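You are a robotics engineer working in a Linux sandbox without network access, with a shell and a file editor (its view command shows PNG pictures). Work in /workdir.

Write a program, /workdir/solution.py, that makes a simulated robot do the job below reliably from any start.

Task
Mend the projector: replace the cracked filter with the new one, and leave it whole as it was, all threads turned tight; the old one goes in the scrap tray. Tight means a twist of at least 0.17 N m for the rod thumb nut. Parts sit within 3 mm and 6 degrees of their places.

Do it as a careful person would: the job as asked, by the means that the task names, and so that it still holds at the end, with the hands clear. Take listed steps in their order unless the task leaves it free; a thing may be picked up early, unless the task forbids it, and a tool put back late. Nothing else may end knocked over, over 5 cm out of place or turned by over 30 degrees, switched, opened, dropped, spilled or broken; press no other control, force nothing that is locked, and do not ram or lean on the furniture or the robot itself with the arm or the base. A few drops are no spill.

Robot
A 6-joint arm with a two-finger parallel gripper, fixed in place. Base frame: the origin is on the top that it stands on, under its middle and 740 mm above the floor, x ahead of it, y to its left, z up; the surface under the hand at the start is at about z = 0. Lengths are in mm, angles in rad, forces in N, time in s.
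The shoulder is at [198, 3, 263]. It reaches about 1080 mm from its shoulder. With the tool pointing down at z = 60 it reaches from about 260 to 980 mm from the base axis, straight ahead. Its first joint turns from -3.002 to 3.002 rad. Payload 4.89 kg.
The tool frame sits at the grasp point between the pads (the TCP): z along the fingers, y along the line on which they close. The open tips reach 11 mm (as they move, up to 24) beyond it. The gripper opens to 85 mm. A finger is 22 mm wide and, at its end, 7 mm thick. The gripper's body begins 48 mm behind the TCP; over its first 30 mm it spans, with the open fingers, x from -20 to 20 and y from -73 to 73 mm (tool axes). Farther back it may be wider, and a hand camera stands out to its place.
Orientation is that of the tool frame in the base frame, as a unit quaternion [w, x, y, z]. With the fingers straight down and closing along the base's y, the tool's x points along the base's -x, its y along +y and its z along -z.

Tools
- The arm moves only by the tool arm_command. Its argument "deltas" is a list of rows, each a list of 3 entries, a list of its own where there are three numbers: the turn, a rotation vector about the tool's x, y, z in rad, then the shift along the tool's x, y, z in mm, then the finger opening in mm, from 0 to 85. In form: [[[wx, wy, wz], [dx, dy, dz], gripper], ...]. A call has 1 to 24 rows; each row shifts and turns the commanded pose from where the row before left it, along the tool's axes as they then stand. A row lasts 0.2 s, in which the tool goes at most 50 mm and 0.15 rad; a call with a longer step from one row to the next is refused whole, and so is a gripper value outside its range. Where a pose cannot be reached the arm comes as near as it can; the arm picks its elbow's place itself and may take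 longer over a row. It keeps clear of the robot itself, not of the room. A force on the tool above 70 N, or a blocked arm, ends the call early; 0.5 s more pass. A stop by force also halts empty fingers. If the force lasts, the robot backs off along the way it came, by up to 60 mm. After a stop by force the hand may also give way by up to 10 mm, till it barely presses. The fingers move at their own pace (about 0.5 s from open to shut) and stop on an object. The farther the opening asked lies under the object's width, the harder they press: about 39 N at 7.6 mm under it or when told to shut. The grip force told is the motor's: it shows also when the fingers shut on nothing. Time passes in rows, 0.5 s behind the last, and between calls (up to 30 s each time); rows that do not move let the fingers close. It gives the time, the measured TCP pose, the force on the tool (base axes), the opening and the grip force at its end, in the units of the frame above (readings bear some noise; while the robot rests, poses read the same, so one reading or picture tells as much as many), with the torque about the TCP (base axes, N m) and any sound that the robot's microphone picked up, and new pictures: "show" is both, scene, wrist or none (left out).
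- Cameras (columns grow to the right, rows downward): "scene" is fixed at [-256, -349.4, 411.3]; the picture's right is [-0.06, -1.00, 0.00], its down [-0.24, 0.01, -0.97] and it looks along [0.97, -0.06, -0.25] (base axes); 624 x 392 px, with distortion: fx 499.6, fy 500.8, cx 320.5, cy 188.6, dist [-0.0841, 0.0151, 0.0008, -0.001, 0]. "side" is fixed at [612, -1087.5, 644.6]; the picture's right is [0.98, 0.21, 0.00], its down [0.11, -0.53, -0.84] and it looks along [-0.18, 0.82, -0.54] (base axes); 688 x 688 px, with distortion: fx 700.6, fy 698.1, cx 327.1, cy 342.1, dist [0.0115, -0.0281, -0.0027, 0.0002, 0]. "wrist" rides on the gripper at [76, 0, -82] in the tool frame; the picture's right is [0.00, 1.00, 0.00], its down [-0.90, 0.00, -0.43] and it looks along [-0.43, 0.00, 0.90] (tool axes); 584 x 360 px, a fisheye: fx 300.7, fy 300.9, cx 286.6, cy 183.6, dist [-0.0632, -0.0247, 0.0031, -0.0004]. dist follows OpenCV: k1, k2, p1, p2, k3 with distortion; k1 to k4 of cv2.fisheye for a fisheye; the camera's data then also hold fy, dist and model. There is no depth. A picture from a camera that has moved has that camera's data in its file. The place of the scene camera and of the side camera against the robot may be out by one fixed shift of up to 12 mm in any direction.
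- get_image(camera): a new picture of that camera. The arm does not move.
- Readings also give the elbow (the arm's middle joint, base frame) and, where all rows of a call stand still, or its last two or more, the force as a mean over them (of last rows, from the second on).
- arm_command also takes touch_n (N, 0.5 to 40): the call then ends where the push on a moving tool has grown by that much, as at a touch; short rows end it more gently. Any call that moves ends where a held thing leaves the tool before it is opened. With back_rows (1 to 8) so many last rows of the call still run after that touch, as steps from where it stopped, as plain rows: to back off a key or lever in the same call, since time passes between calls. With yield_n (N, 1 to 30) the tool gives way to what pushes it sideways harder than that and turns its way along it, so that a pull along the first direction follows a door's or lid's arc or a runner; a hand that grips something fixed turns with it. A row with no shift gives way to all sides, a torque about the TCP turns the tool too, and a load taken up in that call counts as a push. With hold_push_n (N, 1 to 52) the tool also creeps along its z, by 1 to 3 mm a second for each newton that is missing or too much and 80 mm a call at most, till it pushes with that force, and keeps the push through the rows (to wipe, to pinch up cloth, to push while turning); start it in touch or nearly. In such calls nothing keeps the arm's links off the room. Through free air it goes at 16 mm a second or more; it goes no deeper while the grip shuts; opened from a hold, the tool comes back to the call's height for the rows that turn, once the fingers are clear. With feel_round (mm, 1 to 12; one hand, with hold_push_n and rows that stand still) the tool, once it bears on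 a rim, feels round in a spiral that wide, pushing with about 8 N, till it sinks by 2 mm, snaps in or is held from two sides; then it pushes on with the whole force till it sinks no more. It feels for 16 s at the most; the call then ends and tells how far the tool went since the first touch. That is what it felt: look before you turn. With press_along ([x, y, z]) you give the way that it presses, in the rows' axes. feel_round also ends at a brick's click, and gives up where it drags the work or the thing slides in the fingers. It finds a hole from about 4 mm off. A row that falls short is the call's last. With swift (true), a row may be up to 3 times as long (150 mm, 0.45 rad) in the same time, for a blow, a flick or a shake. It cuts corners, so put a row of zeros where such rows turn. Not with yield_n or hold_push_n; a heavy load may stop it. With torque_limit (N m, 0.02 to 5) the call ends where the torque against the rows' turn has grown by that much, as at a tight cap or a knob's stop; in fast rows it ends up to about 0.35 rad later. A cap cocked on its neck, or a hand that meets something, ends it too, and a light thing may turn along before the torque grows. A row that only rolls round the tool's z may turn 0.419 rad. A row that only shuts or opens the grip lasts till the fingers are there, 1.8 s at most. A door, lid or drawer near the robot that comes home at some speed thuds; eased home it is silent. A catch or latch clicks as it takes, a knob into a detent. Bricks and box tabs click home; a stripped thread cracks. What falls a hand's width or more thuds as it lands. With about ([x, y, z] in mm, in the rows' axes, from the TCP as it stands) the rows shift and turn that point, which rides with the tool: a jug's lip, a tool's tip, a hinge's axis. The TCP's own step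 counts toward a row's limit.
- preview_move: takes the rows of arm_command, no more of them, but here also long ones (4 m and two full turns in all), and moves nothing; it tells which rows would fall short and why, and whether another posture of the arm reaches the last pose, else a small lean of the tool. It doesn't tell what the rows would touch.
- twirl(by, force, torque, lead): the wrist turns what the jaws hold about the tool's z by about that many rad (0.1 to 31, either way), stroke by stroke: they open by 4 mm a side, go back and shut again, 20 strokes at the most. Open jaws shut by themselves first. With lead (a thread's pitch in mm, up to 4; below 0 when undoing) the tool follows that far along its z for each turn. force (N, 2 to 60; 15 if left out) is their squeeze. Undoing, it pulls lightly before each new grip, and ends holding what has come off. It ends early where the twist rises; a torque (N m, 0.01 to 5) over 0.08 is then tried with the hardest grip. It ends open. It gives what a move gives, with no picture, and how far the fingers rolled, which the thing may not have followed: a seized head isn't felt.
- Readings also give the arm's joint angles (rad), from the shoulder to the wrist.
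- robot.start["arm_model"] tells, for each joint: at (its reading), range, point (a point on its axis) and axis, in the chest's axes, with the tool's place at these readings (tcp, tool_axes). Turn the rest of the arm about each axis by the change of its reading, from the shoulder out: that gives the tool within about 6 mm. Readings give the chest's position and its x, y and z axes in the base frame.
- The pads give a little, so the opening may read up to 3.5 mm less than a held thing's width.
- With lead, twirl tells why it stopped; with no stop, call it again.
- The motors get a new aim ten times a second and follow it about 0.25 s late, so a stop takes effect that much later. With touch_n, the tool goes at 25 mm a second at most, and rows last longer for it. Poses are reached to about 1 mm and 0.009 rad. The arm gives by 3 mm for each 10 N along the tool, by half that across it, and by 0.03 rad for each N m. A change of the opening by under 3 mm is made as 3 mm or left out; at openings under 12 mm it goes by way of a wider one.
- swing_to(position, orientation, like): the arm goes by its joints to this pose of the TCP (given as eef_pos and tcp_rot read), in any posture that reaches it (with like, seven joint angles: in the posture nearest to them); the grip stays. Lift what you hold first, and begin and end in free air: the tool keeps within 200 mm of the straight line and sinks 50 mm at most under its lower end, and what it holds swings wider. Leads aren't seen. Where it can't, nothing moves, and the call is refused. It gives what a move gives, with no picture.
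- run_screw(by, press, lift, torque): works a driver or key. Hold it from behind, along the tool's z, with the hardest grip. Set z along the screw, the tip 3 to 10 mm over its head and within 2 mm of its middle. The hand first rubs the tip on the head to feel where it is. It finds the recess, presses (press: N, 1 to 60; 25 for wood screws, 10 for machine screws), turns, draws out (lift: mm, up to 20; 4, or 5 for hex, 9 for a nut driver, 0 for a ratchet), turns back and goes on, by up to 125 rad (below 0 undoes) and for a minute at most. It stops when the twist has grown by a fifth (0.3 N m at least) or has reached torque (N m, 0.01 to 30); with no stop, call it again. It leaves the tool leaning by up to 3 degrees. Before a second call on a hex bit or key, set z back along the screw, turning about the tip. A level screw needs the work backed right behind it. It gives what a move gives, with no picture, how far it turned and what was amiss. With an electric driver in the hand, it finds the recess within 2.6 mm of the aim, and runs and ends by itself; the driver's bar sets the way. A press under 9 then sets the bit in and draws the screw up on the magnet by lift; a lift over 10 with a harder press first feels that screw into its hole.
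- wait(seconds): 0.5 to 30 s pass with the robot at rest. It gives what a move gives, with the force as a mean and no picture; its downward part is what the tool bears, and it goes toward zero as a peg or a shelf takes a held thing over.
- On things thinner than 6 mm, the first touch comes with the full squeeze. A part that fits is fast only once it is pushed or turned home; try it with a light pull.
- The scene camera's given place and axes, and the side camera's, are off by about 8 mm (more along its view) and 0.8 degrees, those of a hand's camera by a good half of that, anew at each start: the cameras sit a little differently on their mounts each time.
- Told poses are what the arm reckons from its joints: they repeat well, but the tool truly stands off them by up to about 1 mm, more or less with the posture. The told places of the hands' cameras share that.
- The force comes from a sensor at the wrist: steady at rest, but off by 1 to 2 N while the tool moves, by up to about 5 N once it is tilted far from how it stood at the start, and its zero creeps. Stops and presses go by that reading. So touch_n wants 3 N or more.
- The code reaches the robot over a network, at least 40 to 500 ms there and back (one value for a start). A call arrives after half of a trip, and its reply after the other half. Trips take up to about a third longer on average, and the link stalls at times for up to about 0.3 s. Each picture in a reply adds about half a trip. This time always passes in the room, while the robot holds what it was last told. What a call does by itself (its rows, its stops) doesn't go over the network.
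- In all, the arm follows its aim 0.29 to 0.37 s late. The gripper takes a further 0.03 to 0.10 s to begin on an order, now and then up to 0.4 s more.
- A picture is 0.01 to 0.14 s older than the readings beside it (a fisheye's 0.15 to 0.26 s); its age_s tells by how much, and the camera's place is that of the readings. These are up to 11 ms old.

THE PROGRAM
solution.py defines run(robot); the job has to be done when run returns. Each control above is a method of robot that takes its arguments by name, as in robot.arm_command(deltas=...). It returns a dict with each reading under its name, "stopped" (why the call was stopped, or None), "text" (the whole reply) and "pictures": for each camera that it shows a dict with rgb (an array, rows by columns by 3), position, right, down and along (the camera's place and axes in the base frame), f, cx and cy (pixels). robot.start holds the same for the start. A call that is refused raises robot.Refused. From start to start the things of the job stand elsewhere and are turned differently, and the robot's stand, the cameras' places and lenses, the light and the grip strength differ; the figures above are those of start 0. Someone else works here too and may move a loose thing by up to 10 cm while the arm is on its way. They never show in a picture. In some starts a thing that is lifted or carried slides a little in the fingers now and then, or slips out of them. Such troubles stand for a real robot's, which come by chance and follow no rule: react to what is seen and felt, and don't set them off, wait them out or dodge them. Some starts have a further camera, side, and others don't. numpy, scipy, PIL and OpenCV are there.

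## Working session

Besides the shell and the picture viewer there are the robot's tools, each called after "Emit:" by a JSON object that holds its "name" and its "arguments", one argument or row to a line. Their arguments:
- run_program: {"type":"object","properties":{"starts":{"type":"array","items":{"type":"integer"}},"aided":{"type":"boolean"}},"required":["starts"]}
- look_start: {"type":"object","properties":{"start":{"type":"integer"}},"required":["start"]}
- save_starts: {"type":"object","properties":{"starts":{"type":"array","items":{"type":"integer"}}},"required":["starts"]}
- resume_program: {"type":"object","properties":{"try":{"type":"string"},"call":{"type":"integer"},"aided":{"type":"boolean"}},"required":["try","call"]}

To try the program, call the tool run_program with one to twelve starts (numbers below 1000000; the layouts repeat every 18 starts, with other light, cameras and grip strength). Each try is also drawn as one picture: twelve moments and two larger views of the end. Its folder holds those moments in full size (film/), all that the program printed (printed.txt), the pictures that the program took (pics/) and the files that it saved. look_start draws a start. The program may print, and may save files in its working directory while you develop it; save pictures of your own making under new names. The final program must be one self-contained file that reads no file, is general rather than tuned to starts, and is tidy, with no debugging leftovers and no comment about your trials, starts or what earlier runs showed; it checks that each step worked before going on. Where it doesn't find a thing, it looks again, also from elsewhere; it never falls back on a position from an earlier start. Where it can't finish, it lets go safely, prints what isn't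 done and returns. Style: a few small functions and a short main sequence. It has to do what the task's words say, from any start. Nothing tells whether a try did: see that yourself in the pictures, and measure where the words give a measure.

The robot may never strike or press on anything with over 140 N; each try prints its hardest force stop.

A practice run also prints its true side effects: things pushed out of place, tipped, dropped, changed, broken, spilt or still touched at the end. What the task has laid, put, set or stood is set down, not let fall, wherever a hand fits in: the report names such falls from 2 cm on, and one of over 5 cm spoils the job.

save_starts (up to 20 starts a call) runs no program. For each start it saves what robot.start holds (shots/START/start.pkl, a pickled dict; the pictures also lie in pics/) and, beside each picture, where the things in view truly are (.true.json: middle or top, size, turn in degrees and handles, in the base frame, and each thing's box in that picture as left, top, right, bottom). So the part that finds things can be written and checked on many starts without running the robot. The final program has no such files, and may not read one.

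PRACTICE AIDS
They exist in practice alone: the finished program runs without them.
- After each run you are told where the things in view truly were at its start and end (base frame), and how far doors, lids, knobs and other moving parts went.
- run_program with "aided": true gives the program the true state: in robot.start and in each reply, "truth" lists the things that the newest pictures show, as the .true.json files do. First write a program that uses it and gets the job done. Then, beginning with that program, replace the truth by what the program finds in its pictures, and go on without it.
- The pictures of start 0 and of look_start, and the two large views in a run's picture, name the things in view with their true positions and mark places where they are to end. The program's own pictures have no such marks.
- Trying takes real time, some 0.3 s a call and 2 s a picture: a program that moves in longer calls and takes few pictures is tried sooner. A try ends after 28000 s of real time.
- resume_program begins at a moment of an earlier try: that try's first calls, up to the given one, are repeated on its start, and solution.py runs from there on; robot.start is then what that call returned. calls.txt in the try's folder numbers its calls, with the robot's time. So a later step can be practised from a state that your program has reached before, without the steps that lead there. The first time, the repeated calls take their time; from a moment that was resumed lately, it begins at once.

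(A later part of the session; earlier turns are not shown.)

View /workdir/dev/ends.png

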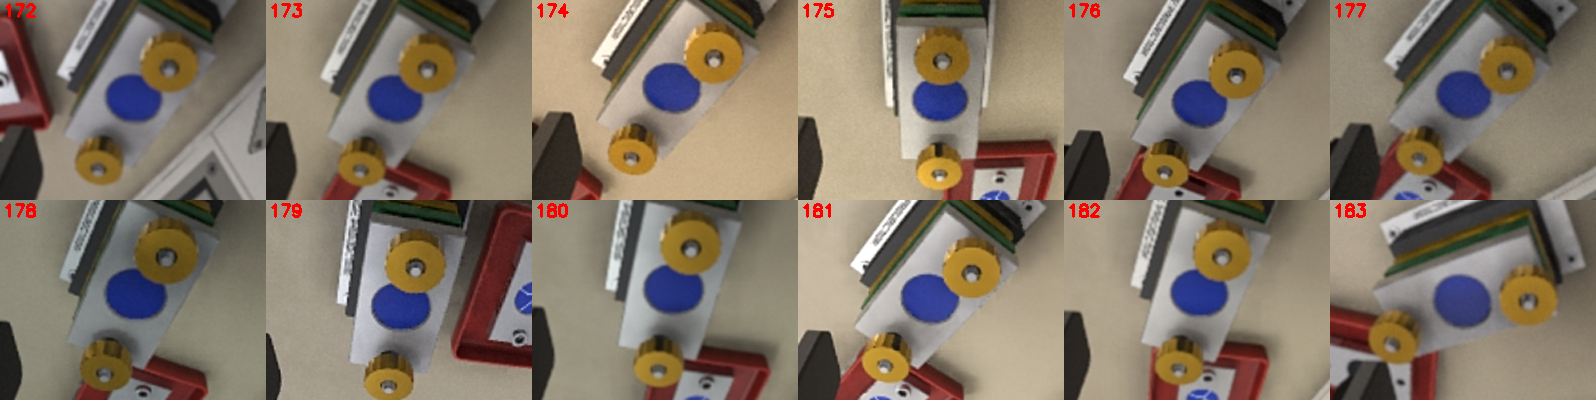

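View /workdir/runs/045_start176/film.png

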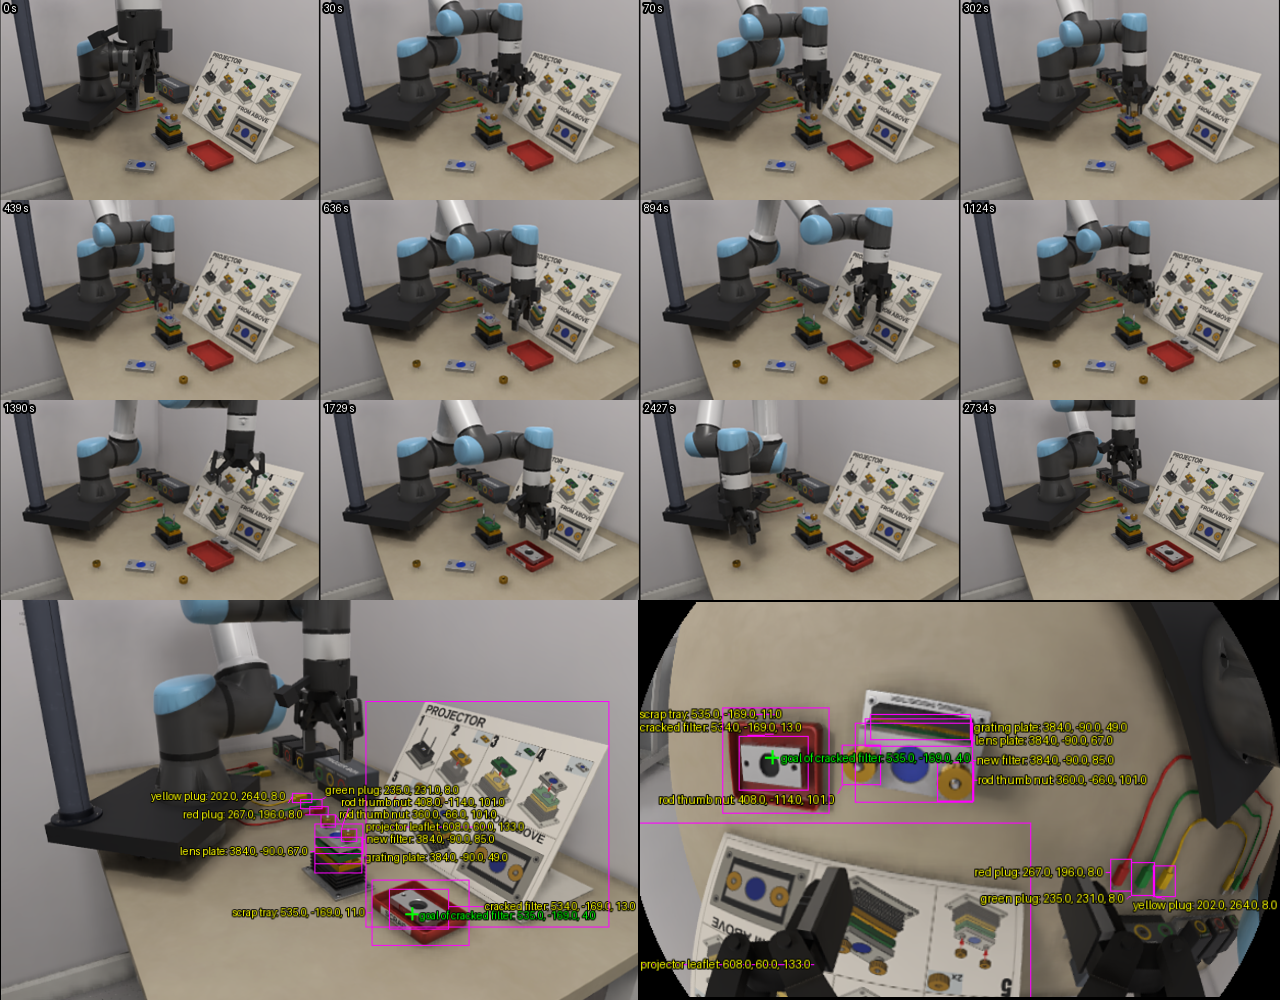

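View /workdir/runs/045_start183/film.png

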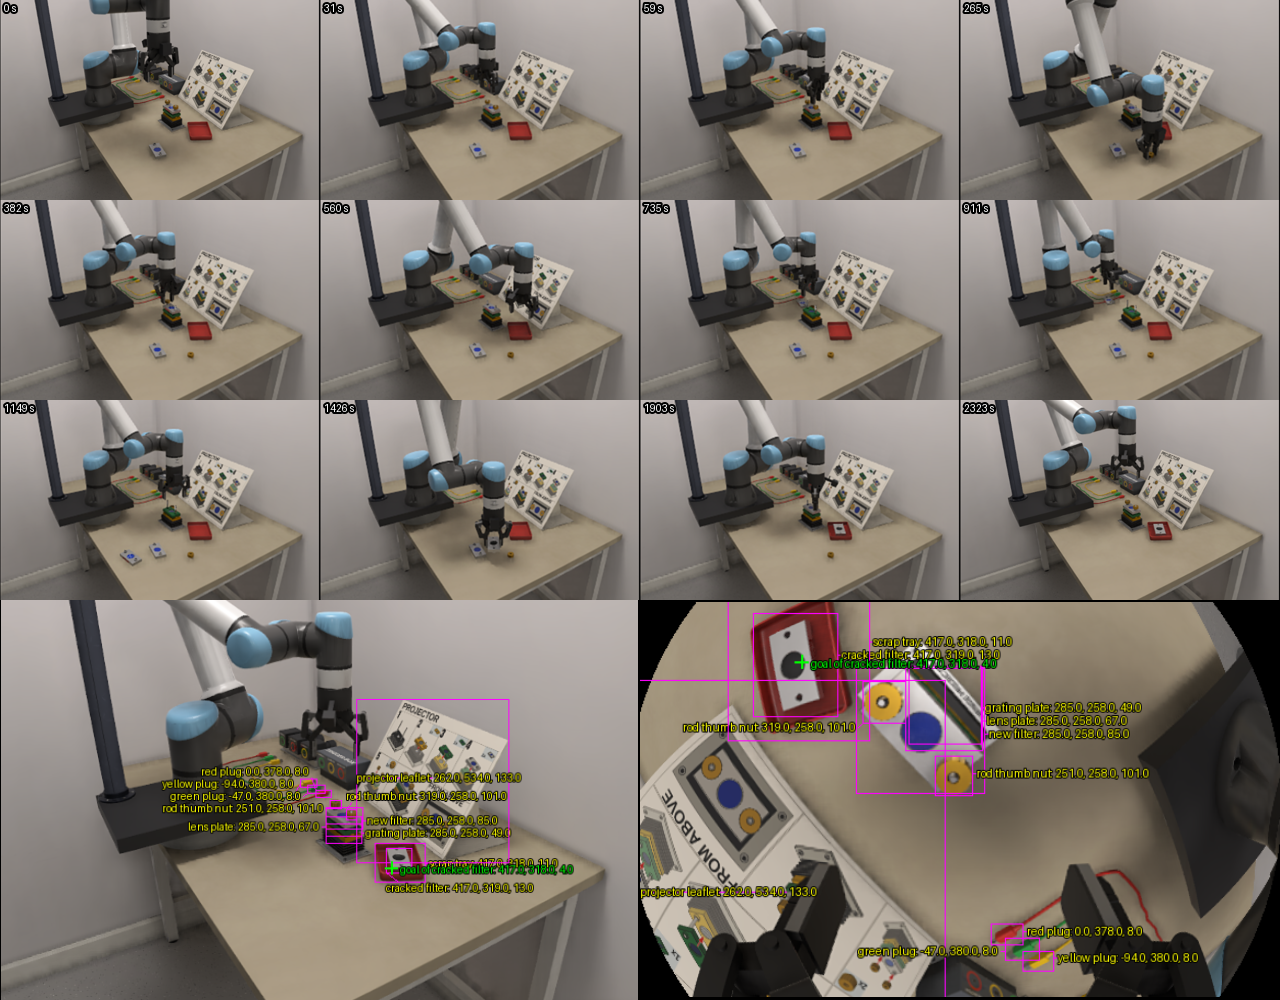

